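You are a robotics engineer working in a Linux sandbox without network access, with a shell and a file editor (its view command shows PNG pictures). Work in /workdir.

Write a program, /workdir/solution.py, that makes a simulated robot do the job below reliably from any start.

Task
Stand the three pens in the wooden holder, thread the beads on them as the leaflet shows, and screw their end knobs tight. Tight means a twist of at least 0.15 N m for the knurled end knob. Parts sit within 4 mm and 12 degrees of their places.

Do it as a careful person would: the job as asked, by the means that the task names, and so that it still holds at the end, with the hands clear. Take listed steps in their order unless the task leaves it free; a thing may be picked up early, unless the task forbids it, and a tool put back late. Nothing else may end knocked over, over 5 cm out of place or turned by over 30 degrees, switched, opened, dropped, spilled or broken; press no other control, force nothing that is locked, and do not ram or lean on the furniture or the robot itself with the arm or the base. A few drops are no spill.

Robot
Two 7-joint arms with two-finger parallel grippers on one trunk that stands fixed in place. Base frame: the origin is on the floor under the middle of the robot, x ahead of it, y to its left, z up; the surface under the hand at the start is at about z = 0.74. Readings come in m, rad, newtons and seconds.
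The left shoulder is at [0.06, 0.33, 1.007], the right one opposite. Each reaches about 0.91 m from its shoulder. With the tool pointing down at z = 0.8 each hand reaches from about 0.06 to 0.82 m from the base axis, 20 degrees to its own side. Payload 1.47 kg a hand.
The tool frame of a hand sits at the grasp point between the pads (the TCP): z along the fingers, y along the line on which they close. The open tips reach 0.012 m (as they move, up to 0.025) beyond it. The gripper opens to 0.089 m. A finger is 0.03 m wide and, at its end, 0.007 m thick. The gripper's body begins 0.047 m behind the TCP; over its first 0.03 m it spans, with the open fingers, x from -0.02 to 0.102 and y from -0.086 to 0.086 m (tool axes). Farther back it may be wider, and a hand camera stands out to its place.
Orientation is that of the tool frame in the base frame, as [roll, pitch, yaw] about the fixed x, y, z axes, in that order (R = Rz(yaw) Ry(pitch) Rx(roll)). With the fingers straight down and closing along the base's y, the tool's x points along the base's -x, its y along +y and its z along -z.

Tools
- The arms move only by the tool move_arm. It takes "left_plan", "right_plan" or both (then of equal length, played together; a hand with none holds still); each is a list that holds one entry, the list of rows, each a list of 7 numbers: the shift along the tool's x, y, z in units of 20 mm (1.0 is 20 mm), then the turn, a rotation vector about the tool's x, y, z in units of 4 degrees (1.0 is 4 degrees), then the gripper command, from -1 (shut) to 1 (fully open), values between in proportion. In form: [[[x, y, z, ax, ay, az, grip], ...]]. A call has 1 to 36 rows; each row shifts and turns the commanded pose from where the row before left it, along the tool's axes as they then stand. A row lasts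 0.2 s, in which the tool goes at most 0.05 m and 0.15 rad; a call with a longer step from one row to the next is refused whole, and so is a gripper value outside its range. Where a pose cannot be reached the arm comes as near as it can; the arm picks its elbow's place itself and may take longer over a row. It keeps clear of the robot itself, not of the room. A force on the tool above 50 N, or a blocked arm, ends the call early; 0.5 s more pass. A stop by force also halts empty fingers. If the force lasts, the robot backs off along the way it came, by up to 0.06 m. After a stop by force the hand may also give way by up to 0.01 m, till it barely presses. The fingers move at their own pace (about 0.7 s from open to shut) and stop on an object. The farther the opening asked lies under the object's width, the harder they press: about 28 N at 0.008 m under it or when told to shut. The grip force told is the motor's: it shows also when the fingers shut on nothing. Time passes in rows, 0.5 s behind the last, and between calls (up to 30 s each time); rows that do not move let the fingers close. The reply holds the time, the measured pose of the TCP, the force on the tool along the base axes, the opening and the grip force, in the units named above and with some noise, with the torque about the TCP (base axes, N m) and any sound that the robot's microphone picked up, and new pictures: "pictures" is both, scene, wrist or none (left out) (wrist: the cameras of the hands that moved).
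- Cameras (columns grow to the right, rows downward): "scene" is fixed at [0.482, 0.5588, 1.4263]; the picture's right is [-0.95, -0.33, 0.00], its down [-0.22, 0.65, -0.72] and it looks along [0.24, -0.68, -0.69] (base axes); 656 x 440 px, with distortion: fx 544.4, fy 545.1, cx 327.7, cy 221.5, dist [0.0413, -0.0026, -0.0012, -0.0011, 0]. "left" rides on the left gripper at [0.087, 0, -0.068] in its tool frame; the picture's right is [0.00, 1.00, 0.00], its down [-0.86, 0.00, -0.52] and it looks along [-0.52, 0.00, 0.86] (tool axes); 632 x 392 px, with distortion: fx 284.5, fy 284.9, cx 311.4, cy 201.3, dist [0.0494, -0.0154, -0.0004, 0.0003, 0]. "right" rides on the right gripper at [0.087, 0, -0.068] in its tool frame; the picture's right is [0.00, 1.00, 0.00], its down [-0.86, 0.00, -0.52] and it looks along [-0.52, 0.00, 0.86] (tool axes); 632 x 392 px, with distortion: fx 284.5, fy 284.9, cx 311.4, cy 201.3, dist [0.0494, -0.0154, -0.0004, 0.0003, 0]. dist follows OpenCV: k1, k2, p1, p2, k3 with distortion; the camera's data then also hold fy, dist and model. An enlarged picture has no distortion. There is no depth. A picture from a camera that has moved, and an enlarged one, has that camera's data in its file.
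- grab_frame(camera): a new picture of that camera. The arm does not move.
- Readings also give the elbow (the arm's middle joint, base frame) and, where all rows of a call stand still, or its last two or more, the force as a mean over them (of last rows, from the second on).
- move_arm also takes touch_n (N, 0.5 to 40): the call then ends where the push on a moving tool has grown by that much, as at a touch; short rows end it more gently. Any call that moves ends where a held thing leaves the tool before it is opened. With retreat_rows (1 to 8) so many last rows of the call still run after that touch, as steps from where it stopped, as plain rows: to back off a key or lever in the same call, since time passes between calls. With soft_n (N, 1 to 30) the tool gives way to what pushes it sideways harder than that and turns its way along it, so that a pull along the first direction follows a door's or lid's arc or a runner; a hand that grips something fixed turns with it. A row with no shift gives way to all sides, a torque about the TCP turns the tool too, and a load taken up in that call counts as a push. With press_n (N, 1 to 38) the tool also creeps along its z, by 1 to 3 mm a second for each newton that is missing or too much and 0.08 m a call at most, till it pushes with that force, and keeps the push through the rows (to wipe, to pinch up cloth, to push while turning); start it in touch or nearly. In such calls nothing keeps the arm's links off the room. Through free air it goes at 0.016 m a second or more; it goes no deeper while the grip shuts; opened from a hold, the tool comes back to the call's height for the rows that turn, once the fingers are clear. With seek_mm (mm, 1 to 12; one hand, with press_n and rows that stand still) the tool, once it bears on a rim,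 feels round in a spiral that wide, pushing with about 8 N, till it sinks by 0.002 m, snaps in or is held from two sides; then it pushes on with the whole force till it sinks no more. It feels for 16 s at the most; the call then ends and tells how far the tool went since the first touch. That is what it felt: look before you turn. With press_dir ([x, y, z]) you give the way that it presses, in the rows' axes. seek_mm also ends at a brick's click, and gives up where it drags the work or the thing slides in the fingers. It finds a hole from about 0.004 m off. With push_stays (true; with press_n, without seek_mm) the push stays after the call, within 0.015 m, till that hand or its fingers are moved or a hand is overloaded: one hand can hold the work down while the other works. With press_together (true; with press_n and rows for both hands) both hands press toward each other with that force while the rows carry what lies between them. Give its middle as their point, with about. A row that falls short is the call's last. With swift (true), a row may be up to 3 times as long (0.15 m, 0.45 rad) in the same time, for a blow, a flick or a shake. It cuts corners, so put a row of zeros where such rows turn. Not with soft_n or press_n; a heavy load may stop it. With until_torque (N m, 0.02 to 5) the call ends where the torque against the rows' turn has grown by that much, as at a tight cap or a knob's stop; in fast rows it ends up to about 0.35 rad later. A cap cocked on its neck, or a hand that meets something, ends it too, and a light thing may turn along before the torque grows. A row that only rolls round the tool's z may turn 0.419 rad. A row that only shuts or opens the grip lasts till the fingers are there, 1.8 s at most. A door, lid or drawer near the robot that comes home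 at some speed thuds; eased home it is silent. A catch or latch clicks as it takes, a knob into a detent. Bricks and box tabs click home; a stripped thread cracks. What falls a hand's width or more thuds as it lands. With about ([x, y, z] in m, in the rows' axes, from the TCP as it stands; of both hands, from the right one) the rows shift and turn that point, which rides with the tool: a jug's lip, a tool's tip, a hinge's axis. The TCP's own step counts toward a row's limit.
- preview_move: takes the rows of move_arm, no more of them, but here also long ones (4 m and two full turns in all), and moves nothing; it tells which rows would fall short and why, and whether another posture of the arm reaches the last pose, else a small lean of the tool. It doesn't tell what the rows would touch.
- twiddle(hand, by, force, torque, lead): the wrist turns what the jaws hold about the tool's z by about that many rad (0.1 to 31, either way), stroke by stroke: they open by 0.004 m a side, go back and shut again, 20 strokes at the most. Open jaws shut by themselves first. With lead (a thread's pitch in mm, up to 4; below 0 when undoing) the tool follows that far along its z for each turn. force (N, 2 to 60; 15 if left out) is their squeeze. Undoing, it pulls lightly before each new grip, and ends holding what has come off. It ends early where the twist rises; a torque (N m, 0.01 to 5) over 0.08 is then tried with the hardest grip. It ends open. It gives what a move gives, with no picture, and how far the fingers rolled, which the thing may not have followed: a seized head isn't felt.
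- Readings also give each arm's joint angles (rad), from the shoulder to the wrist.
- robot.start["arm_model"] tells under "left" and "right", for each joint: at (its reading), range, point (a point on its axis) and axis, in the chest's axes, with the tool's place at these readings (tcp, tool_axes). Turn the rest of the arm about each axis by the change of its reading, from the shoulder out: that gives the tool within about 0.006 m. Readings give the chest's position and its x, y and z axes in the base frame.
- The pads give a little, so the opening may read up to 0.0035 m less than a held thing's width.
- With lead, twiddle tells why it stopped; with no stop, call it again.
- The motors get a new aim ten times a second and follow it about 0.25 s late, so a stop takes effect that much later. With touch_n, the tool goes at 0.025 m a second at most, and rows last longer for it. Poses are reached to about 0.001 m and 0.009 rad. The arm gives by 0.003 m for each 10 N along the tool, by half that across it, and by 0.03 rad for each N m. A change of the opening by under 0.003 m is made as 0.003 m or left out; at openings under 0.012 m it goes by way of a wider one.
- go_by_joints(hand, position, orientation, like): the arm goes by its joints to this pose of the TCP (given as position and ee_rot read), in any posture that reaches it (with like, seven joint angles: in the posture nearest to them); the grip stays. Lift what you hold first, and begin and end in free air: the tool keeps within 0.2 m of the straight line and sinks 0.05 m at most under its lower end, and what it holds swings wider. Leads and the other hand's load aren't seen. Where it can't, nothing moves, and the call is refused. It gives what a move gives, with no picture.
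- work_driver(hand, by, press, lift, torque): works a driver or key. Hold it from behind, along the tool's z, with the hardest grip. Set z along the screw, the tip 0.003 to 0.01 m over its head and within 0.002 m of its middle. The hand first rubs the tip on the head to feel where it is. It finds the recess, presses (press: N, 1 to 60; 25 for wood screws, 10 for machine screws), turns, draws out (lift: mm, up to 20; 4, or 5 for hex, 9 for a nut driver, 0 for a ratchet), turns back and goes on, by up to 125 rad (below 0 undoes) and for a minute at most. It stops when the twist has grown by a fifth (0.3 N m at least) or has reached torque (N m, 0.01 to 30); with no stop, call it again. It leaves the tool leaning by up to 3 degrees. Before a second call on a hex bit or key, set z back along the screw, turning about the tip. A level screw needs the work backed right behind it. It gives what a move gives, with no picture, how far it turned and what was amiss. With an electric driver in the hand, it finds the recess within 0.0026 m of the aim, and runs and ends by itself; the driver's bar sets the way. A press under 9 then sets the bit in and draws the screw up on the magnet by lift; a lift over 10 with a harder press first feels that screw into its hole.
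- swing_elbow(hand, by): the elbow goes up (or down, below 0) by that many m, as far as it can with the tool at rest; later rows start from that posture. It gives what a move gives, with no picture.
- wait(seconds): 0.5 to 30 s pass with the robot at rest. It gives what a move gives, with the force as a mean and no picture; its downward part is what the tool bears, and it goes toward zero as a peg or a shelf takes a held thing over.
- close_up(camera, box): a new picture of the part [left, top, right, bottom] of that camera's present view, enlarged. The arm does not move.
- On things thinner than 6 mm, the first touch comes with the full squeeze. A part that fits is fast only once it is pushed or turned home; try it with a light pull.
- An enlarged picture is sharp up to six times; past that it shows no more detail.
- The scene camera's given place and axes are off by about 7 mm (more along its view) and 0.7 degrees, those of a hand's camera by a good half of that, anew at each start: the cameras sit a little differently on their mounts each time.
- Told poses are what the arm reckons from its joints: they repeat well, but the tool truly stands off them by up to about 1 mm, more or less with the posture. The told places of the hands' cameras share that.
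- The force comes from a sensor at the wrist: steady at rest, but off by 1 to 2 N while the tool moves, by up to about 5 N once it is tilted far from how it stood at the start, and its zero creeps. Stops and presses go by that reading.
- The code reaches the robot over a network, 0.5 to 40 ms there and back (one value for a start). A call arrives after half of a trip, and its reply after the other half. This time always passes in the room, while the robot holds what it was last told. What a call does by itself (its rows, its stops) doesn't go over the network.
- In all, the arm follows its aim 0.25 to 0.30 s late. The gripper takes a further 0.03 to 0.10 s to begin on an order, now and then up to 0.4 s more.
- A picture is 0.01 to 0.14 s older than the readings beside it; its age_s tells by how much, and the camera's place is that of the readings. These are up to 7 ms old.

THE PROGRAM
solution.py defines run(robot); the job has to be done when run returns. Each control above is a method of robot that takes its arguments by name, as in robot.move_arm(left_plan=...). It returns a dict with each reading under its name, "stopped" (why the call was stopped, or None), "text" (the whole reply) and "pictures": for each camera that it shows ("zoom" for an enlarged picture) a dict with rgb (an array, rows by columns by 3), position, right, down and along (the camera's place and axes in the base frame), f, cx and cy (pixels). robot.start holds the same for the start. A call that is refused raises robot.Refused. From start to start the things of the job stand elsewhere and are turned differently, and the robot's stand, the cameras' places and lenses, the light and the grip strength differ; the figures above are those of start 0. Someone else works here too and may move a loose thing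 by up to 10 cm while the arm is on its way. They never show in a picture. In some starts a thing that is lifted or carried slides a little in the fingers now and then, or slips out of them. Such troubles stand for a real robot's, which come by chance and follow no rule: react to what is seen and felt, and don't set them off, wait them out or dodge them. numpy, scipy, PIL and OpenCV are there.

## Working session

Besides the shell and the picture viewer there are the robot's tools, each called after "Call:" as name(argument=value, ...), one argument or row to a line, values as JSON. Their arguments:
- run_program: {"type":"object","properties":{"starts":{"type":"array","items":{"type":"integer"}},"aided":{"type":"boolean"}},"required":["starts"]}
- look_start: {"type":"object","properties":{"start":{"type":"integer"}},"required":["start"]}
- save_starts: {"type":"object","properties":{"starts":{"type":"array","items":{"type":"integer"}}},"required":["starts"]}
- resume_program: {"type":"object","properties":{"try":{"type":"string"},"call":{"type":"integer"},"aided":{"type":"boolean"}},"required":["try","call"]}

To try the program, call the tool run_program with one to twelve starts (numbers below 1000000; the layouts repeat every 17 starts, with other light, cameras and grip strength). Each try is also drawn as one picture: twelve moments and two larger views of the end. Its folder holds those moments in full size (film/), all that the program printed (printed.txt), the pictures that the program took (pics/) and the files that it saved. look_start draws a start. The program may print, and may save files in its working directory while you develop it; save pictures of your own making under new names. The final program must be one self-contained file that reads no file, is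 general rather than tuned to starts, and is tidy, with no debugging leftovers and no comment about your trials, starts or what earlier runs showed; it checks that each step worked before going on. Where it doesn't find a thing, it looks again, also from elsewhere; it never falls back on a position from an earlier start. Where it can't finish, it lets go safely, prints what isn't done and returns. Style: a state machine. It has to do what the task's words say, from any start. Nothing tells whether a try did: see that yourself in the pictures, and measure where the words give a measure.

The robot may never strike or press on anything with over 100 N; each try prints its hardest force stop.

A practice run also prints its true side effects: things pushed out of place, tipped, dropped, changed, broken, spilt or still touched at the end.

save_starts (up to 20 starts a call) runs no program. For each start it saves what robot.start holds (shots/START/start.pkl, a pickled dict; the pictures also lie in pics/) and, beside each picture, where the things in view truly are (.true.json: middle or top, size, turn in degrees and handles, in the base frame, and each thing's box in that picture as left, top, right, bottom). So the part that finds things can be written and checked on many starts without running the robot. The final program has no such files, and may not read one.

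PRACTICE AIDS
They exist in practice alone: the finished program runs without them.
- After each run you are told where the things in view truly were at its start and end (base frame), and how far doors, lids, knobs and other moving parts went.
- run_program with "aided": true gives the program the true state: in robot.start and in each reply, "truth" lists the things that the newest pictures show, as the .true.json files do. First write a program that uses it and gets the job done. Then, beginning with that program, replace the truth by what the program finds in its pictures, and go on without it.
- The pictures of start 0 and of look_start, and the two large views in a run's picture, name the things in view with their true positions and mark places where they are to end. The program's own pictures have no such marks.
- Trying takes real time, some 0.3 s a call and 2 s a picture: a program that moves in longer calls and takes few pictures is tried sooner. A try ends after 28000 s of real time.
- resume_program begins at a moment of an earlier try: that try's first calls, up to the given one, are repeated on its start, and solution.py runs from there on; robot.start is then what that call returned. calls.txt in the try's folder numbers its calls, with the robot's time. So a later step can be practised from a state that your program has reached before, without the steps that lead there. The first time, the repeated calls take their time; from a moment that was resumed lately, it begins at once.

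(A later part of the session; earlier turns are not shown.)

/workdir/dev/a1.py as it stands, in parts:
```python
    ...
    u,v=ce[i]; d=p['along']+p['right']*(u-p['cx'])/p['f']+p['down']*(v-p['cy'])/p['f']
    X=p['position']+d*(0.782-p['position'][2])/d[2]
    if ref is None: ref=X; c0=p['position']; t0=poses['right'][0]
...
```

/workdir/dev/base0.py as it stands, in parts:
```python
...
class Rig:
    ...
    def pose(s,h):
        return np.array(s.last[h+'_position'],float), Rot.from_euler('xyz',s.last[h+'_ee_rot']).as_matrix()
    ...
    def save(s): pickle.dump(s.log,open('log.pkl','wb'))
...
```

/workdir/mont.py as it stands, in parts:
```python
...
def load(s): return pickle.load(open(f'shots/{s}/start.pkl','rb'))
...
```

View /workdir/v/a.png

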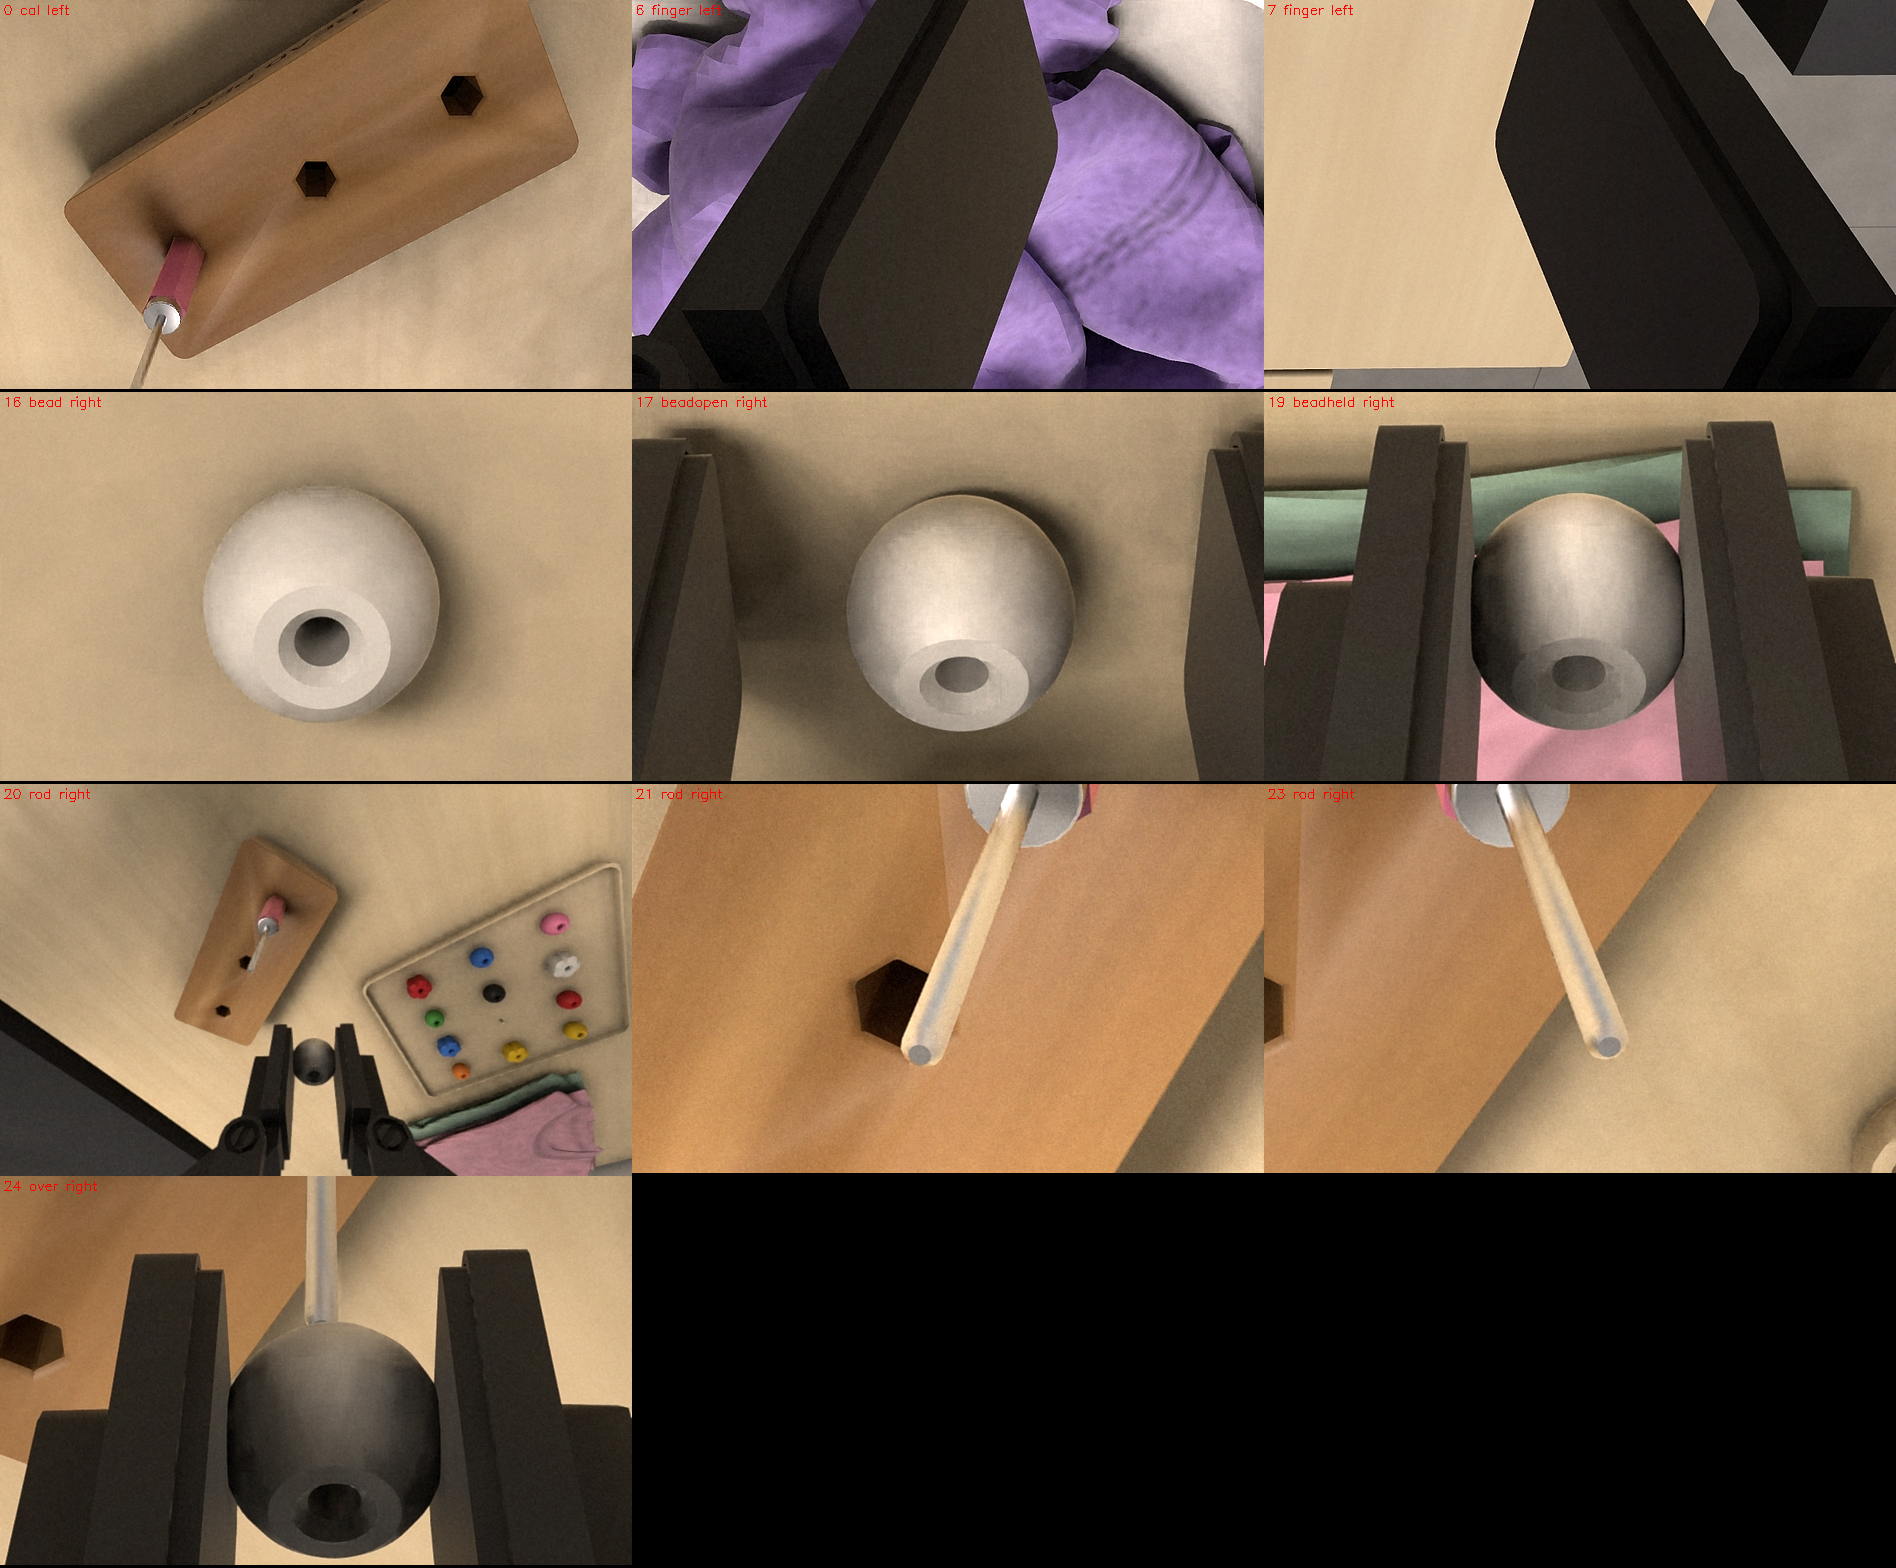

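```bash
cd /workdir && cat > dev/p1_geom.py <<'EOF'
"""Beaded pens: stand three pens in the holder, thread the beads, screw the knobs tight.

All lengths are in metres and all angles in radians, in the robot's base frame.
"""
import itertools

import cv2
import numpy as np
from scipy.optimize import least_squares
from scipy.spatial.transform import Rotation

MM = 0.001
DEG = np.pi / 180
UP = np.array([0.0, 0.0, 1.0])


# ------------------------------------------------------------------ geometry

def unit(v):
    v = np.asarray(v, float)
    return v / np.maximum(np.linalg.norm(v, axis=-1, keepdims=True), 1e-12)


def norm(v):
    return float(np.linalg.norm(v))


def wrap(angle, period=2 * np.pi):
    return (angle + period / 2) % period - period / 2


def heading(yaw):
    return np.array([np.cos(yaw), np.sin(yaw), 0.0])


def bearing(v):
    return float(np.arctan2(v[1], v[0]))


def at_height(point, z):
    return np.array([point[0], point[1], z])


def angle_between(a, b):
    return float(np.arccos(np.clip(unit(a) @ unit(b), -1, 1)))


def turn(rotvec):
    return cv2.Rodrigues(np.asarray(rotvec, float))[0]


def rotvec(matrix):
    return Rotation.from_matrix(matrix).as_rotvec()


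def frame_along(axis, hint=(1.0, 0.0, 0.0)):
    """Axes whose z is `axis` and whose x is as near to `hint` as can be."""
    z = unit(axis)
    y = np.cross(z, hint)
    if norm(y) < 1e-3:
        y = np.cross(z, np.roll(hint, 1))
    y = unit(y)
    return np.column_stack([np.cross(y, z), y, z])


def tool_axes(azimuth, pitch=0.0):
    """Fingers down with the camera towards `azimuth`, then raised that way by `pitch`."""
    return frame_along(-UP, heading(azimuth)) @ turn([0, pitch, 0])


class Pose:
    """A place `p` and axes `R`; a part's z is its own axis."""

    def __init__(self, p, R=np.eye(3)):
        self.p = np.array(p, float)
        self.R = np.array(R, float)

    @property
    def axis(self):
        return self.R[:, 2]

    def __call__(self, local):
        return np.asarray(local, float) @ self.R.T + self.p

    def __mul__(self, other):
        return Pose(self(other.p), self.R @ other.R)

    def inverse(self):
        return Pose(-self.R.T @ self.p, self.R.T)

    def local(self, points):
        return (np.asarray(points, float) - self.p) @ self.R

    def shifted(self, by):
        return Pose(self.p + by, self.R)

    def nudged(self, x):
        """Moved by x[:3] and turned by x[3:6], both in its own axes."""
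        return Pose(self(x[:3]), self.R @ turn(x[3:6]))


def upright(point, yaw=0.0):
    return Pose(point, turn(UP * yaw))
EOF
cat > dev/p2_view.py <<'EOF'


# ------------------------------------------------------------------ pictures

CAMERA_MOUNT = Pose([0.087, 0.0, -0.068], frame_along([-0.517, 0.0, 0.856], [0.0, 1.0, 0.0]))
COLOUR_MIX = np.array([[0.33, 0.34, 0.33], [1.1, -1.1, 0.0], [0.45, 0.45, -0.9]], np.float32)


class View:
    """One picture; `fix` is how the camera truly sits relative to its told place."""

    def __init__(self, picture, fix=Pose([0, 0, 0])):
        self.rgb = np.asarray(picture['rgb'])
        axes = np.column_stack([picture['right'], picture['down'], picture['along']])
        self.told = Pose(picture['position'], Rotation.from_matrix(axes).as_matrix())
        self.pose = self.told * fix
        self.focal = np.array([picture['f'], picture.get('fy', picture['f'])], float)
        self.centre = np.array([picture['cx'], picture['cy']], float)
        self.dist = np.array(picture.get('dist', np.zeros(5)), float)
        self.size = np.array(self.rgb.shape[1::-1])
        self._tones = {}

    @property
    def eye(self):
        return self.pose.p

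    @property
    def tool(self):
        """The pose of the hand that took the picture."""
        return self.told * CAMERA_MOUNT.inverse()

    def pixels(self, local):
        depth = np.maximum(local[..., 2], 1e-3)
        x = np.clip(local[..., 0] / depth, -2, 2)
        y = np.clip(local[..., 1] / depth, -2, 2)
        k1, k2, p1, p2, _ = self.dist
        r2 = x * x + y * y
        gain = 1 + k1 * r2 + k2 * r2 * r2
        u = x * gain + 2 * p1 * x * y + p2 * (r2 + 2 * x * x)
        v = y * gain + 2 * p2 * x * y + p1 * (r2 + 2 * y * y)
        return np.stack([u, v], -1) * self.focal + self.centre

    def project(self, points):
        return self.pixels(self.pose.local(points))

    def inside(self, uv, margin=2):
        return np.all((uv >= margin) & (uv <= self.size - 1 - margin), axis=-1)

    def ray(self, uv):
        uv = np.asarray(uv, float)
        local = np.r_[(uv - self.centre) / self.focal, 1.0]
        for _ in range(8):
            local[:2] += (uv - self.pixels(local)) / self.focal * 0.9
        return unit(self.pose.R @ local)

    def on_level(self, uv, z):
        ray = self.ray(uv)
        return self.eye + ray * (z - self.eye[2]) / ray[2]

    def scale(self, point):
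        """Pixels per metre at that point."""
        return self.focal[0] / max(self.pose.local(point)[2], 0.01)

    def tones(self, blur):
        """Log brightness and two log colour ratios."""
        if blur not in self._tones:
            image = cv2.GaussianBlur(self.rgb.astype(np.float32), (0, 0), blur)
            floor = 0.12 * float(np.percentile(image[::4, ::4], 90)) + 2
            self._tones[blur] = np.log(image + floor) @ COLOUR_MIX.T
        return self._tones[blur]

    def colours(self, points):
        uv = self.project(points)
        return sample(cv2.blur(self.rgb, (3, 3)), uv[None])[0][self.inside(uv)].astype(float)


def sample(image, uv, border=cv2.BORDER_REPLICATE):
    uv = uv.astype(np.float32)
    return cv2.remap(image, uv[..., 0], uv[..., 1], cv2.INTER_LINEAR, borderMode=border)


class Plan:
    """A picture redrawn as a map of the level plane at height z."""

    def __init__(self, view, z, low, high, step=MM):
        self.view, self.z, self.step = view, z, step
        self.low = np.array(low[:2], float)
        x, y = np.meshgrid(np.arange(low[0], high[0], step), np.arange(low[1], high[1], step))
        self.points = np.stack([x, y, np.full_like(x, z)], -1)
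        self.uv = view.project(self.points)
        self.seen = view.inside(self.uv)
        self.rgb = sample(view.rgb, self.uv, cv2.BORDER_CONSTANT).astype(np.float32)

    def point(self, column_row):
        return np.r_[self.low + np.asarray(column_row) * self.step, self.z]

    def cells(self, points):
        return (np.asarray(points)[..., :2] - self.low) / self.step


# ------------------------------------------------------------------ outlines
# An outline is a list of edges in a part's own axes. An edge is (name, points, tangents).

def line(name, a, b, count):
    a, b = np.array(a, float), np.array(b, float)
    share = (np.arange(count)[:, None] + 0.5) / count
    return name, a + share * (b - a), np.tile(unit(b - a), (count, 1))


def ring(name, radius, z, count, start=0.0, span=2 * np.pi):
    a = start + span * (np.arange(count) + 0.5) / count
    points = np.column_stack([radius * np.cos(a), radius * np.sin(a), np.full(count, z)])
    return name, points, np.column_stack([-np.sin(a), np.cos(a), np.zeros(count)])


def only(edge, keep):
    return edge[0], edge[1][keep], edge[2][keep]


def moved(edge, pose):
    return edge[0], pose(edge[1]), edge[2] @ pose.R.T


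def flanks(name, radius, z0, z1, eye, count):
    """The two sides of a cylinder as seen from `eye`."""
    swing = np.arccos(min(radius / max(norm(eye[:2]), 1e-6), 1.0))
    sides = [radius * heading(bearing(eye) + sign * swing) for sign in (1, -1)]
    return [line(name, sides[0] + UP * z0, sides[0] + UP * z1, count),
            line(name, sides[1] + UP * z1, sides[1] + UP * z0, count)]


def hexagon(flats, z=0.0):
    return np.array([flats / np.sqrt(3) * heading((30 + 60 * k) * DEG) + UP * z for k in range(6)])


class Trace:
    """A part's outline as it falls in one view."""

    def __init__(self, view, outline, pose, hidden=None):
        edges = [e for e in outline(pose.local(view.eye)) if len(e[1])]
        self.view = view
        names = np.concatenate([[e[0]] * len(e[1]) for e in edges])
        local = np.vstack([e[1] for e in edges])
        tangents = np.vstack([e[2] for e in edges])
        uv = view.project(pose(local))
        along = unit(view.project(pose(local + 0.1 * MM * tangents)) - uv)
        keep = view.inside(uv, 4)
        if hidden is not None:
            keep &= ~hidden(view, pose(local))
        self.names, self.local, self.uv, self.along = names[keep], local[keep], uv[keep], along[keep]
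        self.across = self.along[:, ::-1] * [1, -1]

    def slopes(self, pose):
        """How each point's pixel moves with the six ways of nudging the pose."""
        return np.stack([(self.view.project(pose.nudged(step)(self.local)) - self.uv) / 1e-5
                         for step in 1e-5 * np.eye(6)], -1)

    def edges(self, reach, blur):
        """For each point the nearby edge: its offset in pixels and its strength."""
        offsets = np.arange(-reach - 1, reach + 1.01, 0.5)
        lines = self.uv[:, None] + offsets[:, None] * self.across[:, None]
        tones = self.view.tones(blur)
        profile = np.mean([sample(tones, lines + shift * blur * self.along[:, None])
                           for shift in (-3, -1.5, 0, 1.5, 3)], 0)
        strength = np.linalg.norm(profile[:, 2:] - profile[:, :-2], axis=-1) * blur
        offsets = offsets[1:-1]
        left, mid, right = strength[:, :-2], strength[:, 1:-1], strength[:, 2:]
        worth = (mid > left) * (mid >= right) * mid / (mid + 0.03)
        worth = worth * np.exp(-0.5 * (offsets[1:-1] / (0.8 * reach)) ** 2)
        rows, best = np.arange(len(mid)), worth.argmax(1)
        a, b, c = left[rows, best], mid[rows, best], right[rows, best]
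        fine = np.clip(0.25 * (a - c) / np.minimum(a - 2 * b + c, -1e-9), -0.5, 0.5)
        return offsets[1:-1][best] + fine, b * (worth[rows, best] > 0)

    def match_map(self, reach, shrink):
        """How well the outline matches for each shift of it in the picture."""
        tones = cv2.resize(self.view.tones(0.6 + 0.5 * shrink), None, fx=1 / shrink, fy=1 / shrink,
                           interpolation=cv2.INTER_AREA)
        gx, gy = cv2.Sobel(tones, cv2.CV_32F, 1, 0) / 8, cv2.Sobel(tones, cv2.CV_32F, 0, 1) / 8
        xx, yy, xy = (gx * gx).sum(-1), (gy * gy).sum(-1), (gx * gy).sum(-1)
        damp = xx + yy + 2 * np.median(xx + yy) + 1e-5
        n = int(np.ceil(reach / shrink))
        cos2, sin2 = np.pad((xx - yy) / damp, n + 1), np.pad(2 * xy / damp, n + 1)
        total = np.zeros((2 * n + 1, 2 * n + 1), np.float32)
        cells = np.round((self.uv + 0.5) / shrink - 0.5).astype(int) + 1
        for (u, v), (a, b) in zip(cells, self.across):
            window = np.s_[v:v + 2 * n + 1, u:u + 2 * n + 1]
            total += np.float32(a * a - b * b) * cos2[window] + np.float32(2 * a * b) * sin2[window]
        return total / max(len(cells), 1), (np.arange(2 * n + 1) - n) * shrink


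def search(view, outline, pose, spread, reach, hidden=None):
    """Slide the outline over the picture by up to `reach`; gives the best pose and its match."""
    trace = Trace(view, outline, pose, hidden)
    if len(trace.uv) < 8:
        return pose, 0.0
    pixels = reach * view.scale(pose(trace.local.mean(0)))
    total, shifts = trace.match_map(pixels, int(np.clip(round(view.scale(pose.p) * 0.15 * MM), 1, 3)))
    total -= 0.03 * (shifts[:, None] ** 2 + shifts ** 2) / pixels ** 2
    row, column = np.unravel_index(total.argmax(), total.shape)
    slopes = trace.slopes(pose).reshape(-1, 6) * spread
    wanted = np.tile([shifts[column], shifts[row]], len(trace.uv))
    step = np.linalg.solve(slopes.T @ slopes + len(wanted) * 0.3 * np.eye(6), slopes.T @ wanted)
    return pose.nudged(step * spread), float(total.max())


class Fit:
    """A part's pose refined on the edges in one or more views.

    `spread` is how far the pose may be from `prior` in each of its six ways, and `support` the
    share of each named edge that was found where the fitted outline has it.
    """

    def __init__(self, views, outline, pose, spread, hidden=None, prior=None, reaches=(7, 4, 3, 2)):
        prior = prior or pose
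        spread = np.asarray(spread, float)
        self.pose, self.support, self.share = pose, {}, 0.0
        for reach in reaches:
            rows, offsets, weights, names = [], [], [], []
            for view in views:
                trace = Trace(view, outline, self.pose, hidden)
                if len(trace.uv):
                    offset, strength = trace.edges(reach, 1.5 if reach > 4 else 1.1)
                    rows.append(np.einsum('ni,nij->nj', trace.across, trace.slopes(self.pose)))
                    offsets.append(offset)
                    weights.append(strength ** 2 / (strength ** 2 + 0.02 ** 2))
                    names.append(trace.names)
            if not rows:
                return
            rows, offsets = np.vstack(rows) * spread, np.concatenate(offsets)
            weights, names = np.concatenate(weights), np.concatenate(names)
            drift = self.pose.inverse() * prior
            pull = np.r_[drift.p, rotvec(drift.R)] / spread
            step = np.zeros(6)
            for width in (reach, 0.5 * reach, 0.3 * reach, 0.3 * reach, 0.3 * reach):
                w = weights / (1 + ((offsets - rows @ step) / width) ** 2) ** 2
                step = np.linalg.solve(rows.T @ (rows * w[:, None]) + np.eye(6), rows.T @ (offsets * w) + pull)
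            self.pose = self.pose.nudged(step * spread)
        self.misses = offsets - rows @ step
        self.names = names
        good = (np.abs(self.misses) < 1.2) & (weights > 0.2)
        self.support = {name: float(good[names == name].mean()) for name in set(names)}
        self.share = float(good.mean())


def spread(x, y, z, tilt, spin):
    """How unsure a pose is: millimetres along its axes, degrees of tilt and of spin."""
    return np.array([x * MM, y * MM, z * MM, tilt * DEG, tilt * DEG, spin * DEG])
EOF
cat > dev/tools.py <<'EOF'
import pickle, glob, sys, json
from PIL import Image
np.set_printoptions(precision=3, suppress=True, linewidth=170)
def bright(im): return np.clip(im.astype(float)*min(3,230/np.percentile(im,99)),0,255).astype(np.uint8)
def draw(view,outline,pose,hidden=None,im=None,col=(0,255,0),text=None):
    im=bright(view.rgb).copy() if im is None else im
    t=Trace(view,outline,pose,hidden)
    for uv,a in zip(t.uv,t.along):
        cv2.line(im,tuple(np.round((uv-1.5*a)*16).astype(int)),tuple(np.round((uv+1.5*a)*16).astype(int)),col,1,cv2.LINE_AA,4)
    if text: cv2.putText(im,text,(3,14),0,0.45,(255,0,0),1)
    return im
def tile(ims,cols=3,out='v/a.png',sc=1):
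    if sc!=1: ims=[cv2.resize(i,None,fx=sc,fy=sc,interpolation=cv2.INTER_AREA if sc<1 else cv2.INTER_CUBIC) for i in ims]
    H=max(i.shape[0] for i in ims);W=max(i.shape[1] for i in ims)
    ims=[np.pad(i,((0,H-i.shape[0]),(0,W-i.shape[1]),(0,0))) for i in ims]
    while len(ims)%cols: ims.append(np.zeros_like(ims[0]))
    Image.fromarray(np.vstack([np.hstack(ims[i:i+cols]) for i in range(0,len(ims),cols)])).save(out)
EOF
cat > dev/a2.py <<'EOF'
for f in ('p1_geom','p2_view','tools'): exec(open(f'dev/{f}.py').read())
# told mount
for h in('left','right'):
    M=[]
    for s in range(17):
        d=pickle.load(open(f'shots/{s}/start.pkl','rb')); v=View(d['pictures'][h])
        T=Pose(d[h+'_position'],Rotation.from_euler('xyz',d[h+'_ee_rot']).as_matrix())
        m=T.inverse()*v.tool; M.append(np.r_[m.p*1e3,rotvec(m.R)/DEG])
    print(h,np.mean(M,0),np.std(M,0))
L=pickle.load(open('runs/009_start4/log.pkl','rb'))
def hole(eye,fl=12.7*MM):
    c=hexagon(fl); return [line('hole',c[k]*.9+c[(k+1)%6]*.1,c[k]*.1+c[(k+1)%6]*.9,5) for k in range(6)]
H=upright([0.459,-0.001,0.782],30*DEG); ims=[]
for h,idx in (('left',range(0,6)),('right',range(8,14))):
    obs=[]
    for i in idx:
        v=View(L[i][2]); im=None
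        for k in (-1,0):
            P=H*Pose([k*0.055,0,0])
            P,sc=search(v,hole,P,spread(5,5,0.01,0.01,0.01),0.012)
            f=Fit([v],hole,P,spread(3,3,10,0.1,3),reaches=(4,3,2,2))
            im=draw(v,hole,f.pose,im=im)
            obs.append((v,k,v.project(f.pose.p)))
            print(i,k,round(sc,2),f.pose.p*1e3,round(f.share,2),round(bearing(f.pose.R[:,0])/DEG,2))
        ims.append(im)
    def res(x,fs):
        fix=Pose([0,0,0]).nudged(x[:6]); Hh=H.nudged(np.r_[x[6:9],0,0,x[9]]); r=[]
        for v,k,uv in obs:
            loc=(v.told*fix).local(Hh([k*x[11],0,0])); 
            r+=list((v.pixels(loc*[1+x[10],1+x[10],1])-uv)/v.focal*loc[2]/(0.15*MM))
        return np.r_[r,x[:3]/0.004,x[3:6]/0.007,x[8]/0.003,x[10]/fs,(x[11]-0.055)/0.001]
    for fs in (1e-6,0.02):
        s=least_squares(res,np.r_[np.zeros(11),0.055],args=(fs,),x_scale=1e-3); x=s.x; sd=np.sqrt(np.diag(np.linalg.inv(s.jac.T@s.jac)))
        print(h,'t',x[:3]*1e3,sd[:3]*1e3,'r',x[3:6]/DEG,sd[3:6]/DEG,'H',x[6:9]*1e3,x[9]/DEG,'f',x[10],sd[10],'pitch',x[11]*1e3,'rms mm',0.15*np.sqrt(np.mean(s.fun[:24]**2)))
tile(ims[:3]+ims[-3:])
EOF
python3 dev/a2.py
```

```text
left [-0.539  0.522  0.083 -0.011 -0.023 -0.028] [0.24  0.169 0.298 0.054 0.074 0.056]
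right [-0.254  1.026 -0.092  0.002 -0.007 -0.021] [0.132 0.119 0.142 0.06  0.083 0.07 ]
0 -1 0.98 [408.073 -31.55  768.86 ] 1.0 29.86
0 0 0.98 [458.089  -3.18  769.582] 1.0 30.07
1 -1 0.98 [412.089 -31.041 771.436] 1.0 30.14
1 0 0.98 [461.091  -2.575 769.994] 1.0 30.05
2 -1 0.98 [413.511 -27.841 773.332] 1.0 29.99
2 0 0.98 [461.65   -0.108 770.227] 1.0 30.04
3 -1 0.98 [411.962 -36.08  769.185] 1.0 29.99
3 0 0.98 [462.031  -7.216 769.96 ] 0.93 30.33
4 -1 0.69 [406.717 -30.847 772.187] 1.0 29.91
4 0 0.98 [456.65   -1.968 769.144] 1.0 30.08
5 -1 0.99 [409.18  -37.058 775.349] 1.0 29.87
5 0 0.99 [458.399  -8.706 775.458] 1.0 29.91
left t [-2.667  4.361  1.051] [0.78  1.501 2.832] r [-0.231  0.451  0.009] [0.261 0.175 0.37 ] H [ 0.103  0.489 -1.741] -0.05488485458443687 f 3.1478945417950455e-11 9.99999997073863e-07 pitch 55.43174204160867 rms mm 0.08693835084656452
left t [-2.781  4.258  0.736] [0.846 1.529 2.972] r [-0.216  0.477  0.01 ] [0.264 0.19  0.37 ] H [ 0.095  0.494 -1.78 ] -0.046238033097934 f 0.003765061178008695 0.010975416137724719 pitch 55.31922844984313 rms mm 0.08616043376731582
8 -1 0.99 [409.374 -33.926 774.459] 1.0 30.24
8 0 0.99 [459.274  -4.056 775.232] 1.0 30.19
9 -1 0.99 [406.826 -32.326 775.617] 1.0 30.12
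9 0 0.99 [456.066  -3.135 774.589] 1.0 30.4
10 -1 0.99 [404.609 -30.348 772.53 ] 1.0 30.15
10 0 0.99 [455.034  -0.767 773.987] 1.0 30.45
11 -1 0.99 [408.501 -30.751 769.296] 0.97 30.49
11 0 0.99 [458.958  -0.81  770.119] 0.93 30.46
12 -1 0.99 [411.039 -32.117 775.594] 1.0 30.49
12 0 0.99 [460.802  -2.89  774.429] 1.0 30.18
13 -1 0.99 [408.298 -27.872 771.206] 1.0 30.13
13 0 0.99 [458.544   1.061 773.362] 1.0 30.28
right t [-3.826 -1.397  1.432] [1.057 1.416 2.807] r [-0.023  0.748 -0.14 ] [0.257 0.245 0.369] H [-0.665  0.236 -0.855] 1.080828705662245 f 5.2897226041470746e-11 9.999999985336068e-07 pitch 55.92737113002057 rms mm 0.13179863308765713
right t [-3.841 -1.585  0.404] [1.055 1.439 3.157] r [ 0.015  0.748 -0.136] [0.262 0.244 0.369] H [-0.661  0.235 -0.896] 1.0745123102310528 f 0.009755847859286012 0.013650532466822065 pitch 55.62570003125569 rms mm 0.13107662614944632
```

```bash
cd /workdir && python3 - <<'EOF'
s=open('dev/p2_view.py').read()
s=s.replace('''    def __init__(self, picture, fix=Pose([0, 0, 0])):
        self.rgb''','''    def __init__(self, picture, fix=Pose([0, 0, 0]), mount=CAMERA_MOUNT):
        self.rgb''')
s=s.replace('''        self.pose = self.told * fix
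''','''        self.pose = self.told * fix
        self.tool = self.told * mount.inverse()
''')
s=s.replace('''    @property
    def tool(self):
        """The pose of the hand that took the picture."""
        return self.told * CAMERA_MOUNT.inverse()

''','')
s=s.replace('''        self._tones = {}
''','''        self.floor = 0.12 * float(np.percentile(self.rgb[::4, ::4], 90)) + 2
        self._blurred = {}
''')
s=s.replace('''    def tones(self, blur):
        """Log brightness and two log colour ratios."""
        if blur not in self._tones:
            image = cv2.GaussianBlur(self.rgb.astype(np.float32), (0, 0), blur)
            floor = 0.12 * float(np.percentile(image[::4, ::4], 90)) + 2
            self._tones[blur] = np.log(image + floor) @ COLOUR_MIX.T
        return self._tones[blur]
''','''    def blurred(self, blur):
        if blur not in self._blurred:
            self._blurred[blur] = cv2.GaussianBlur(self.rgb.astype(np.float32), (0, 0), blur)
        return self._blurred[blur]

    def tones(self, blur):
        """Log brightness and two log colour ratios."""
        return np.log(self.blurred(blur) + self.floor) @ COLOUR_MIX.T
''')
s=s.replace('''        tones = self.view.tones(blur)
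        profile = np.mean([sample(tones, lines + shift * blur * self.along[:, None])
                           for shift in (-3, -1.5, 0, 1.5, 3)], 0)
''','''        image = self.view.blurred(blur)
        profile = np.mean([sample(image, lines + shift * blur * self.along[:, None])
                           for shift in (-3, -1.5, 0, 1.5, 3)], 0)
        profile = (profile / (profile.mean(1, keepdims=True) + self.view.floor)) @ COLOUR_MIX.T
''')
s=s.replace("return sample(cv2.blur(self.rgb, (3, 3)), uv[None])[0][self.inside(uv)].astype(float)","return sample(self.blurred(1.1), uv[None])[0][self.inside(uv)]")
open('dev/p2_view.py','w').write(s)
EOF
cat > dev/p5_hand.py <<'EOF'


# ------------------------------------------------------------------ a hand

FULL_OPENING = 0.0889
MAX_ROWS = 36
ARM_LENGTH = 0.649      # shoulder to wrist, stretched
WRIST_BACK = 0.247      # from the TCP back to the wrist, along the tool
WRIST_ASIDE = 0.076     # and across the tool


class Trouble(Exception):
    """A step did not go as planned; the state machine looks again and starts it anew."""


class Hand:
    """One arm with its gripper and camera."""

    def __init__(self, robot, name):
        self.robot, self.name = robot, name
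        self.side = 1 if name == 'left' else -1
        start = robot.start
        chest = Pose(start['chest position'], np.transpose(start['chest axes']))
        self.shoulder = chest(start['arm_model'][name]['point'][0])
        self.reading = start
        self.aim = self.pose
        self.opening = FULL_OPENING
        self.blank = View(start['pictures'][name])
        self.mount_samples = []
        self.fix = Pose([0, 0, 0])
        self.view_of(start['pictures'][name])

    # readings

    def read(self, what):
        return self.reading[f'{self.name}_{what}']

    @property
    def pose(self):
        return Pose(self.read('position'), Rotation.from_euler('xyz', self.read('ee_rot')).as_matrix())

    @property
    def width(self):
        return self.read('grip_width')

    @property
    def force(self):
        return np.array(self.read('contact_force'), float)

    def call(self, control, **arguments):
        try:
            self.reading = getattr(self.robot, control)(**arguments)
        except self.robot.Refused as refusal:
            raise Trouble(f'{control} was refused: {refusal}')
        return self.reading['stopped']

    # camera

    @property
    def mount(self):
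        mean = np.mean(self.mount_samples, 0)
        return CAMERA_MOUNT.nudged(mean)

    def view_of(self, picture):
        if len(self.mount_samples) < 25:
            seen = (self.pose * CAMERA_MOUNT).inverse() * View(picture).told
            self.mount_samples.append(np.r_[seen.p, rotvec(seen.R)])
        return View(picture, self.fix, self.mount)

    def look(self, point=None, span=None):
        """A picture; with `point`, enlarged so that it is about `span` high around that point."""
        if point is None:
            return self.view_of(self.robot.grab_frame(camera=self.name)['pictures'][self.name])
        local = (self.pose * self.mount * self.fix).local(point)
        size = self.blank.size
        zoom = np.clip(size[1] * max(local[2], 0.02) / (self.blank.focal[1] * span), 1.05, 6)
        half = np.round(size / zoom / 2)
        middle = np.clip(np.round(self.blank.pixels(local)), half, size - half)
        box = [int(v) for v in np.r_[middle - half, middle + half]]
        return self.view_of(self.robot.close_up(camera=self.name, box=box)['pictures']['zoom'])

    def viewpoint(self, point, azimuth, pitch, distance, right=0.0, down=-0.25):
        """The tool pose that shows `point` at that distance and that place in the picture."""
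        axes = tool_axes(azimuth, pitch)
        return Pose(point - axes @ CAMERA_MOUNT(np.array([right, down, 1.0]) * distance), axes)

    # reach

    def stretch(self, pose):
        """The length of arm that this pose needs."""
        to_shoulder = pose.local(self.shoulder) + [0, 0, WRIST_BACK]
        return float(np.hypot(to_shoulder[2], norm(to_shoulder[:2]) - WRIST_ASIDE))

    def azimuth(self, pose):
        """The camera's side, counted so that the last joint never passes its end."""
        outward = bearing(pose([0, 0, -WRIST_BACK / 2]) - self.shoulder)
        return outward + wrap(bearing(np.cross(pose.R[:, 1], -UP)) - outward)

    def twist(self, pose):
        return self.azimuth(pose) - bearing(pose([0, 0, -WRIST_BACK / 2]) - self.shoulder)

    def can_reach(self, pose, spare=8 * MM):
        return self.stretch(pose) < ARM_LENGTH - spare and abs(self.twist(pose)) < 150 * DEG

    # motion

    def path(self, start, end, step):
        """Poses from `start` to `end`, one for each row."""
        a0, a1 = self.azimuth(start), self.azimuth(end)
        lean0, lean1 = turn(-UP * a0) @ start.R, turn(-UP * a1) @ end.R
        lean = rotvec(lean0.T @ lean1)
        count = max(1, int(np.ceil(max(norm(end.p - start.p) / step, np.hypot(a1 - a0, norm(lean)) / 0.12))))
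        return [Pose(start.p + t * (end.p - start.p), turn(UP * (a0 + t * (a1 - a0))) @ lean0 @ turn(t * lean))
                for t in np.arange(1, count + 1) / count]

    def send(self, steps, **options):
        grip = float(np.clip(2 * self.opening / FULL_OPENING - 1, -1, 1))
        rows = [[float(v) for v in np.r_[step.p / 0.02, rotvec(step.R) / (4 * DEG), grip]] for step in steps]
        return self.call('move_arm', **{f'{self.name}_plan': [rows]}, **options)

    def move(self, *stops, step=0.035, settle=1, **options):
        """Go through the poses; gives the reason if the move was stopped on the way."""
        poses = [self.aim]
        for stop in stops:
            poses += self.path(poses[-1], stop, step)
        poses += poses[-1:] * settle
        for first in range(0, len(poses) - 1, MAX_ROWS):
            batch = poses[first:first + MAX_ROWS + 1]
            stopped = self.send([a.inverse() * b for a, b in zip(batch, batch[1:])], **options)
            error = batch[-1].inverse() * self.pose
            astray = norm(error.p) > 6 * MM or norm(rotvec(error.R)) > 3 * DEG
            if stopped or astray:
                self.aim = self.pose
                return stopped or 'the pose is out of reach'
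            self.aim = batch[-1]
        if 'press_n' in options:
            self.aim = self.pose
        elif 'touch_n' not in options:
            self.aim = self.aim.nudged(0.3 * np.r_[error.p, rotvec(error.R)])
        return None

    def go(self, *stops, **options):
        """A move that has to arrive."""
        stopped = self.move(*stops, **options)
        if stopped:
            raise Trouble(f'{self.name} arm: {stopped}')

    def grip(self, opening):
        self.opening = opening
        self.send([Pose([0, 0, 0])])
EOF
cat > dev/rec.py <<'EOF'


# ---- dev recorder
import pickle as _pk
class Rec:
    def __init__(s,robot): s._r=robot; s.start=robot.start; s.Refused=robot.Refused; s.log=[]; s.tag=''; s.n=0
    def __getattr__(s,name):
        f=getattr(s._r,name)
        def g(**k):
            r=f(**k); s.n+=1
            for c,p in (r.get('pictures') or {}).items():
                s.log.append(dict(tag=s.tag,n=s.n,cam=k.get('camera',c),pic=p,truth=r.get('truth')))
            if r.get('stopped'): print('   [call %d %s stopped: %s]'%(s.n,name,r['stopped']))
            elif 'out of reach' in r['text']: print('   [call %d %s]'%(s.n,[l for l in r['text'].split('\n') if 'out of reach' in l]))
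            return r
        return g
    def save(s): _pk.dump(dict(start=s.start,log=s.log),open('log.pkl','wb'))
EOF
cat > dev/e7.py <<'EOF'
np.set_printoptions(precision=3, suppress=True, linewidth=160)
def run(robot):
    robot=Rec(robot)
    try: collect(robot)
    finally: robot.save()
def collect(robot):
    L,R=Hand(robot,'left'),Hand(robot,'right')
    T={}
    def upd(truth):
        T['knobs']=[t for t in truth if 'knob' in t['name']] or T.get('knobs')
        for t in truth: T[t['name']]=t
    upd(robot.start['truth'])
    for h in (L,R):
        robot.tag='near'
        h.go(Pose([0.44,0.2*h.side,1.0],tool_axes(-h.side*90*DEG)),Pose([0.44,0.2*h.side,1.0],tool_axes(-h.side*10*DEG,10*DEG))); h.look()
        robot.tag='fingers'; h.look(h.pose([0,0,0.0]),0.075)
        h.opening=0.02
        robot.tag='survey'
        h.go(Pose([0.60,0.2*h.side,0.98],tool_axes(0,31*DEG))); h.look(); upd(robot.log[-1]['truth'])
        print(h.name,h.read('joint angles'))
    robot.tag='tray'
    L.look(np.array(T['pink bead pen']['centre'])-[0.02,0,0],0.25)
    R.look(np.mean([T[k]['centre'] for k in('pink round bead','orange round bead')],0),0.2)
    L.opening=0.035;R.opening=0.04
    t=T['teal bead pen']; a=wrap(t['yaw']*DEG,np.pi); c=np.array(t['centre']); robot.tag='pen'
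    L.go(L.viewpoint(c,a,20*DEG,0.17)); L.look(c,0.16)
    for t in T['knobs'][:2]:
        c=np.array(t['centre']); robot.tag='knob'
        L.go(L.viewpoint(c,0,0,0.15)); L.look(c,0.035)
    L.go(Pose([0.45,0.25,0.98],tool_axes(-20*DEG)))
    for k in ('red flower bead','white flower bead','yellow round bead','white round bead'):
        c=np.array(T[k]['centre']); robot.tag=k
        R.go(R.viewpoint(c,10*DEG,5*DEG,0.16)); R.look(c,0.04)
    R.go(Pose([0.45,-0.25,0.98],tool_axes(20*DEG)))
    t=T['wooden pen holder']; H=upright(at_height(t['centre'],0.775),t['yaw']*DEG)
    best=None
    for h in (L,R):
        for a in (t['yaw']*DEG,t['yaw']*DEG+np.pi):
            for pitch in (0,15,30,45):
                for sh in (0,0.02,0.04):
                    g=Pose(H.p-sh*heading(a),tool_axes(a,pitch*DEG))
                    if h.can_reach(g.shifted(UP*0.06)) and abs(h.twist(g))<110*DEG:
                        c=pitch/45+sh/0.04+h.stretch(g)*5+abs(h.twist(g))*0.2
                        if best is None or c<best[0]: best=(c,h,g)
    c,h,g=best; print(h.name,g.p,h.stretch(g),h.twist(g)/DEG)
    h.opening=FULL_OPENING
    h.go(g.shifted(UP*0.06+[-0.03,0,0.03])); robot.tag='holder'; h.look()
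    h.go(g.shifted(UP*0.06)); h.go(g,step=0.015); h.grip(0); print(h.width)
    W=np.array([0.46,0.4*H.p[1]+0.02,0.775]); yaw=t['yaw']*DEG; psi=yaw+wrap(30*DEG-yaw,np.pi)
    rel=H.inverse()*g
    h.go(g.shifted(UP*0.015),(upright([0.5,H.p[1],0.79],yaw)*rel),(upright(W,psi)*rel).shifted(UP*0.015),step=0.02)
    h.go(upright(W,psi)*rel,step=0.004); h.grip(FULL_OPENING); h.go(h.aim.shifted(UP*0.08))
    h.go(Pose([0.42,0.27*h.side,0.98],tool_axes(-20*DEG*h.side)))
    C=at_height(W,0.782); robot.tag='cal'
    for h in (L,R):
        s=-h.side; h.opening=0.02
        for az,pitch,d,r,dn in ((30,0,0.30,0,-0.3),(30,0,0.15,0.45,-0.3),(30,0,0.15,-0.45,-0.3),(30,0,0.13,0,-0.2),(120,0,0.15,0,-0.3),(-60,0,0.15,0,-0.3),(90,45,0.17,0,-0.25)):
            h.go(h.viewpoint(C,s*az*DEG,pitch*DEG,d,r,dn),settle=2); h.look(C,0.12)
        h.go(h.aim.shifted(UP*0.05),Pose([0.42,0.27*h.side,0.98],tool_axes(-20*DEG*h.side)))
        print(h.name,h.read('joint angles'),h.mount.p)
EOF
cat dev/p1_geom.py dev/p2_view.py dev/p5_hand.py dev/rec.py dev/e7.py > solution.py
```

```text
(no output)
```

Call:
run_program(
  starts=[0,23,46],
  aided=true,
)

```text
start 0: the program ran to its end; ended at 103 s after 68 calls; force stops 0; side effects: none; picture: runs/010_start0/film.png
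truly, at the start (base frame, m): wooden pen holder middle [0.715, -0.034, 0.761], turned -165.0 degrees; pink bead pen middle [0.753, 0.167, 0.758], turned 8.0 degrees; white round bead middle [0.688, -0.26, 0.752], turned -95.0 degrees; red flower bead middle [0.636, -0.164, 0.752], turned -95.0 degrees; yellow round bead middle [0.744, -0.311, 0.752], turned -95.0 degrees; teal bead pen middle [0.761, 0.112, 0.758], turned 8.0 degrees; orange round bead middle [0.624, -0.301, 0.752], turned -95.0 degrees; white flower bead middle [0.752, -0.22, 0.752], turned -95.0 degrees; blue round bead middle [0.696, -0.169, 0.752], turned -95.0 degrees; purple bead pen middle [0.746, 0.223, 0.758], turned 8.0 degrees; green round bead middle [0.632, -0.209, 0.752], turned -95.0 degrees; yellow flower bead middle [0.684, -0.307, 0.752], turned -95.0 degrees; pink round bead middle [0.755, -0.174, 0.752], turned -95.0 degrees; knurled end knob middle [0.645, 0.209, 0.752], turned 98.0 degrees; knurled end knob middle [0.652, 0.154, 0.752], turned 98.0 degrees; knurled end knob middle [0.66, 0.098, 0.752], turned 98.0 degrees
truly, at the end (base frame, m): wooden pen holder middle [0.46, 0.007, 0.761], turned -150.0 degrees; pink bead pen middle [0.753, 0.167, 0.758], turned 8.0 degrees; white round bead middle [0.688, -0.26, 0.752], turned -95.0 degrees; red flower bead middle [0.636, -0.164, 0.752], turned -95.0 degrees; yellow round bead middle [0.744, -0.311, 0.752], turned -95.0 degrees; teal bead pen middle [0.761, 0.112, 0.758], turned 8.0 degrees; orange round bead middle [0.624, -0.301, 0.752], turned -95.0 degrees; white flower bead middle [0.752, -0.22, 0.752], turned -95.0 degrees; blue round bead middle [0.696, -0.169, 0.752], turned -95.0 degrees; purple bead pen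 middle [0.746, 0.223, 0.758], turned 8.0 degrees; green round bead middle [0.632, -0.209, 0.752], turned -95.0 degrees; yellow flower bead middle [0.684, -0.307, 0.752], turned -95.0 degrees; pink round bead middle [0.755, -0.174, 0.752], turned -95.0 degrees; knurled end knob middle [0.645, 0.209, 0.752], turned 98.0 degrees; knurled end knob middle [0.652, 0.154, 0.752], turned 98.0 degrees; knurled end knob middle [0.66, 0.098, 0.752], turned 98.0 degrees
left [0.131, -0.017, 0.124, 2.232, -0.321, 0.417, 0.517]
right [0.679, -0.021, -0.424, 2.232, -0.339, 0.421, 0.527]
right [ 0.715 -0.034  0.775] 0.582420475369906 -9.756984687336072
0.0753
left [-1.93, 0.604, 2.262, 2.334, -0.476, 1.262, 0.236] [ 0.087  0.001 -0.068]
right [-2.384, 0.422, 2.62, 2.358, -0.223, 1.168, 0.016] [ 0.087  0.001 -0.068]

start 23: the program crashed; ended at 43 s after 35 calls; force stops 0; side effects: beading holder is still touched; picture: runs/010_start23/film.png
truly, at the start (base frame, m): wooden pen holder middle [0.617, -0.133, 0.761], turned -117.0 degrees; pink bead pen middle [0.658, 0.088, 0.758], turned 3.0 degrees; white round bead middle [0.618, -0.376, 0.752], turned -90.0 degrees; red flower bead middle [0.558, -0.284, 0.752], turned -90.0 degrees; yellow round bead middle [0.678, -0.422, 0.752], turned -90.0 degrees; teal bead pen middle [0.662, 0.032, 0.758], turned 3.0 degrees; orange round bead middle [0.558, -0.422, 0.752], turned -90.0 degrees; white flower bead middle [0.678, -0.33, 0.752], turned -90.0 degrees; blue round bead middle [0.618, -0.284, 0.752], turned -90.0 degrees; purple bead pen middle [0.655, 0.144, 0.758], turned 3.0 degrees; green round bead middle [0.558, -0.33, 0.752], turned -90.0 degrees; yellow flower bead middle [0.618, -0.422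, 0.752], turned -90.0 degrees; pink round bead middle [0.678, -0.284, 0.752], turned -90.0 degrees; knurled end knob middle [0.553, 0.138, 0.752], turned 93.0 degrees; knurled end knob middle [0.556, 0.082, 0.752], turned 93.0 degrees; knurled end knob middle [0.56, 0.026, 0.752], turned 93.0 degrees
truly, at the end (base frame, m): wooden pen holder middle [0.461, -0.033, 0.768], turned -150.0 degrees; pink bead pen middle [0.658, 0.088, 0.758], turned 51.0 degrees; white round bead middle [0.618, -0.376, 0.752], turned -90.0 degrees; red flower bead middle [0.558, -0.284, 0.752], turned -90.0 degrees; yellow round bead middle [0.678, -0.422, 0.752], turned -90.0 degrees; teal bead pen middle [0.662, 0.032, 0.758], turned 51.0 degrees; orange round bead middle [0.558, -0.422, 0.752], turned -90.0 degrees; white flower bead middle [0.678, -0.33, 0.752], turned -90.0 degrees; blue round bead middle [0.618, -0.284, 0.752], turned -90.0 degrees; purple bead pen middle [0.655, 0.144, 0.758], turned 51.0 degrees; green round bead middle [0.558, -0.33, 0.752], turned -90.0 degrees; yellow flower bead middle [0.618, -0.422, 0.752], turned -90.0 degrees; pink round bead middle [0.678, -0.284, 0.752], turned -90.0 degrees; knurled end knob middle [0.553, 0.138, 0.752], turned 93.0 degrees; knurled end knob middle [0.557, 0.082, 0.752], turned 93.0 degrees; knurled end knob middle [0.56, 0.026, 0.752], turned 93.0 degrees
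left [-0.045, -0.017, 0.302, 2.232, -0.318, 0.415, 0.515]
right [0.524, -0.017, -0.269, 2.229, -0.325, 0.422, 0.517]
right [ 0.617 -0.133  0.775] 0.5149278325602322 43.51109068844826
0.0752
Traceback (most recent call last):
  File "solution.py", line 521, in run
    try: collect(robot)
         ~~~~~~~^^^^^^^
  File "solution.py", line 569, in collect
    h.go(upright(W,psi)*rel,step=0.004); h.grip(FULL_OPENING); h.go(h.aim.shifted(UP*0.08))
    ~~~~^^^^^^^^^^^^^^^^^^^^^^^^^^^^^^^
  File "solution.py", line 496, in go
    raise Trouble(f'{self.name} arm: {stopped}')
<run_path>.Trouble: right arm: the pose is out of reach

start 46: the program ran to its end; ended at 105 s after 68 calls; force stops 0; side effects: none; picture: runs/010_start46/film.png
truly, at the start (base frame, m): wooden pen holder middle [0.779, -0.081, 0.761], turned -130.0 degrees; pink bead pen middle [0.754, 0.135, 0.758], turned -3.0 degrees; white round bead middle [0.709, -0.318, 0.752], turned -86.0 degrees; red flower bead middle [0.642, -0.231, 0.752], turned -86.0 degrees; yellow round bead middle [0.773, -0.359, 0.752], turned -86.0 degrees; teal bead pen middle [0.751, 0.079, 0.758], turned -3.0 degrees; orange round bead middle [0.653, -0.368, 0.752], turned -86.0 degrees; white flower bead middle [0.765, -0.268, 0.752], turned -86.0 degrees; blue round bead middle [0.702, -0.226, 0.752], turned -86.0 degrees; purple bead pen middle [0.757, 0.191, 0.758], turned -3.0 degrees; green round bead middle [0.646, -0.276, 0.752], turned -86.0 degrees; yellow flower bead middle [0.713, -0.364, 0.752], turned -86.0 degrees; pink round bead middle [0.762, -0.221, 0.752], turned -86.0 degrees; knurled end knob middle [0.655, 0.196, 0.752], turned 87.0 degrees; knurled end knob middle [0.652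, 0.14, 0.752], turned 87.0 degrees; knurled end knob middle [0.649, 0.084, 0.752], turned 87.0 degrees
truly, at the end (base frame, m): wooden pen holder middle [0.459, -0.013, 0.761], turned -150.0 degrees; pink bead pen middle [0.754, 0.135, 0.758], turned -3.0 degrees; white round bead middle [0.709, -0.318, 0.752], turned -86.0 degrees; red flower bead middle [0.642, -0.231, 0.752], turned -86.0 degrees; yellow round bead middle [0.773, -0.359, 0.752], turned -86.0 degrees; teal bead pen middle [0.751, 0.079, 0.758], turned -3.0 degrees; orange round bead middle [0.653, -0.368, 0.752], turned -86.0 degrees; white flower bead middle [0.765, -0.268, 0.752], turned -86.0 degrees; blue round bead middle [0.702, -0.226, 0.752], turned -86.0 degrees; purple bead pen middle [0.757, 0.191, 0.758], turned -3.0 degrees; green round bead middle [0.646, -0.276, 0.752], turned -86.0 degrees; yellow flower bead middle [0.713, -0.364, 0.752], turned -86.0 degrees; pink round bead middle [0.762, -0.221, 0.752], turned -86.0 degrees; knurled end knob middle [0.655, 0.196, 0.752], turned 87.0 degrees; knurled end knob middle [0.652, 0.14, 0.752], turned 87.0 degrees; knurled end knob middle [0.649, 0.084, 0.752], turned 87.0 degrees
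left [0.396, -0.016, -0.143, 2.231, -0.323, 0.422, 0.511]
right [-2.185, 0.023, 2.442, 2.227, -0.347, 0.431, 0.532]
right [ 0.779 -0.081  0.775] 0.6324113530839542 32.18396784122422
0.0747
left [-1.958, 0.593, 2.279, 2.34, -0.459, 1.248, 0.222] [ 0.085  0.001 -0.065]
right [-1.841, 0.672, 2.206, 2.33, -0.545, 1.299, 0.297] [ 0.087  0.001 -0.068]
```

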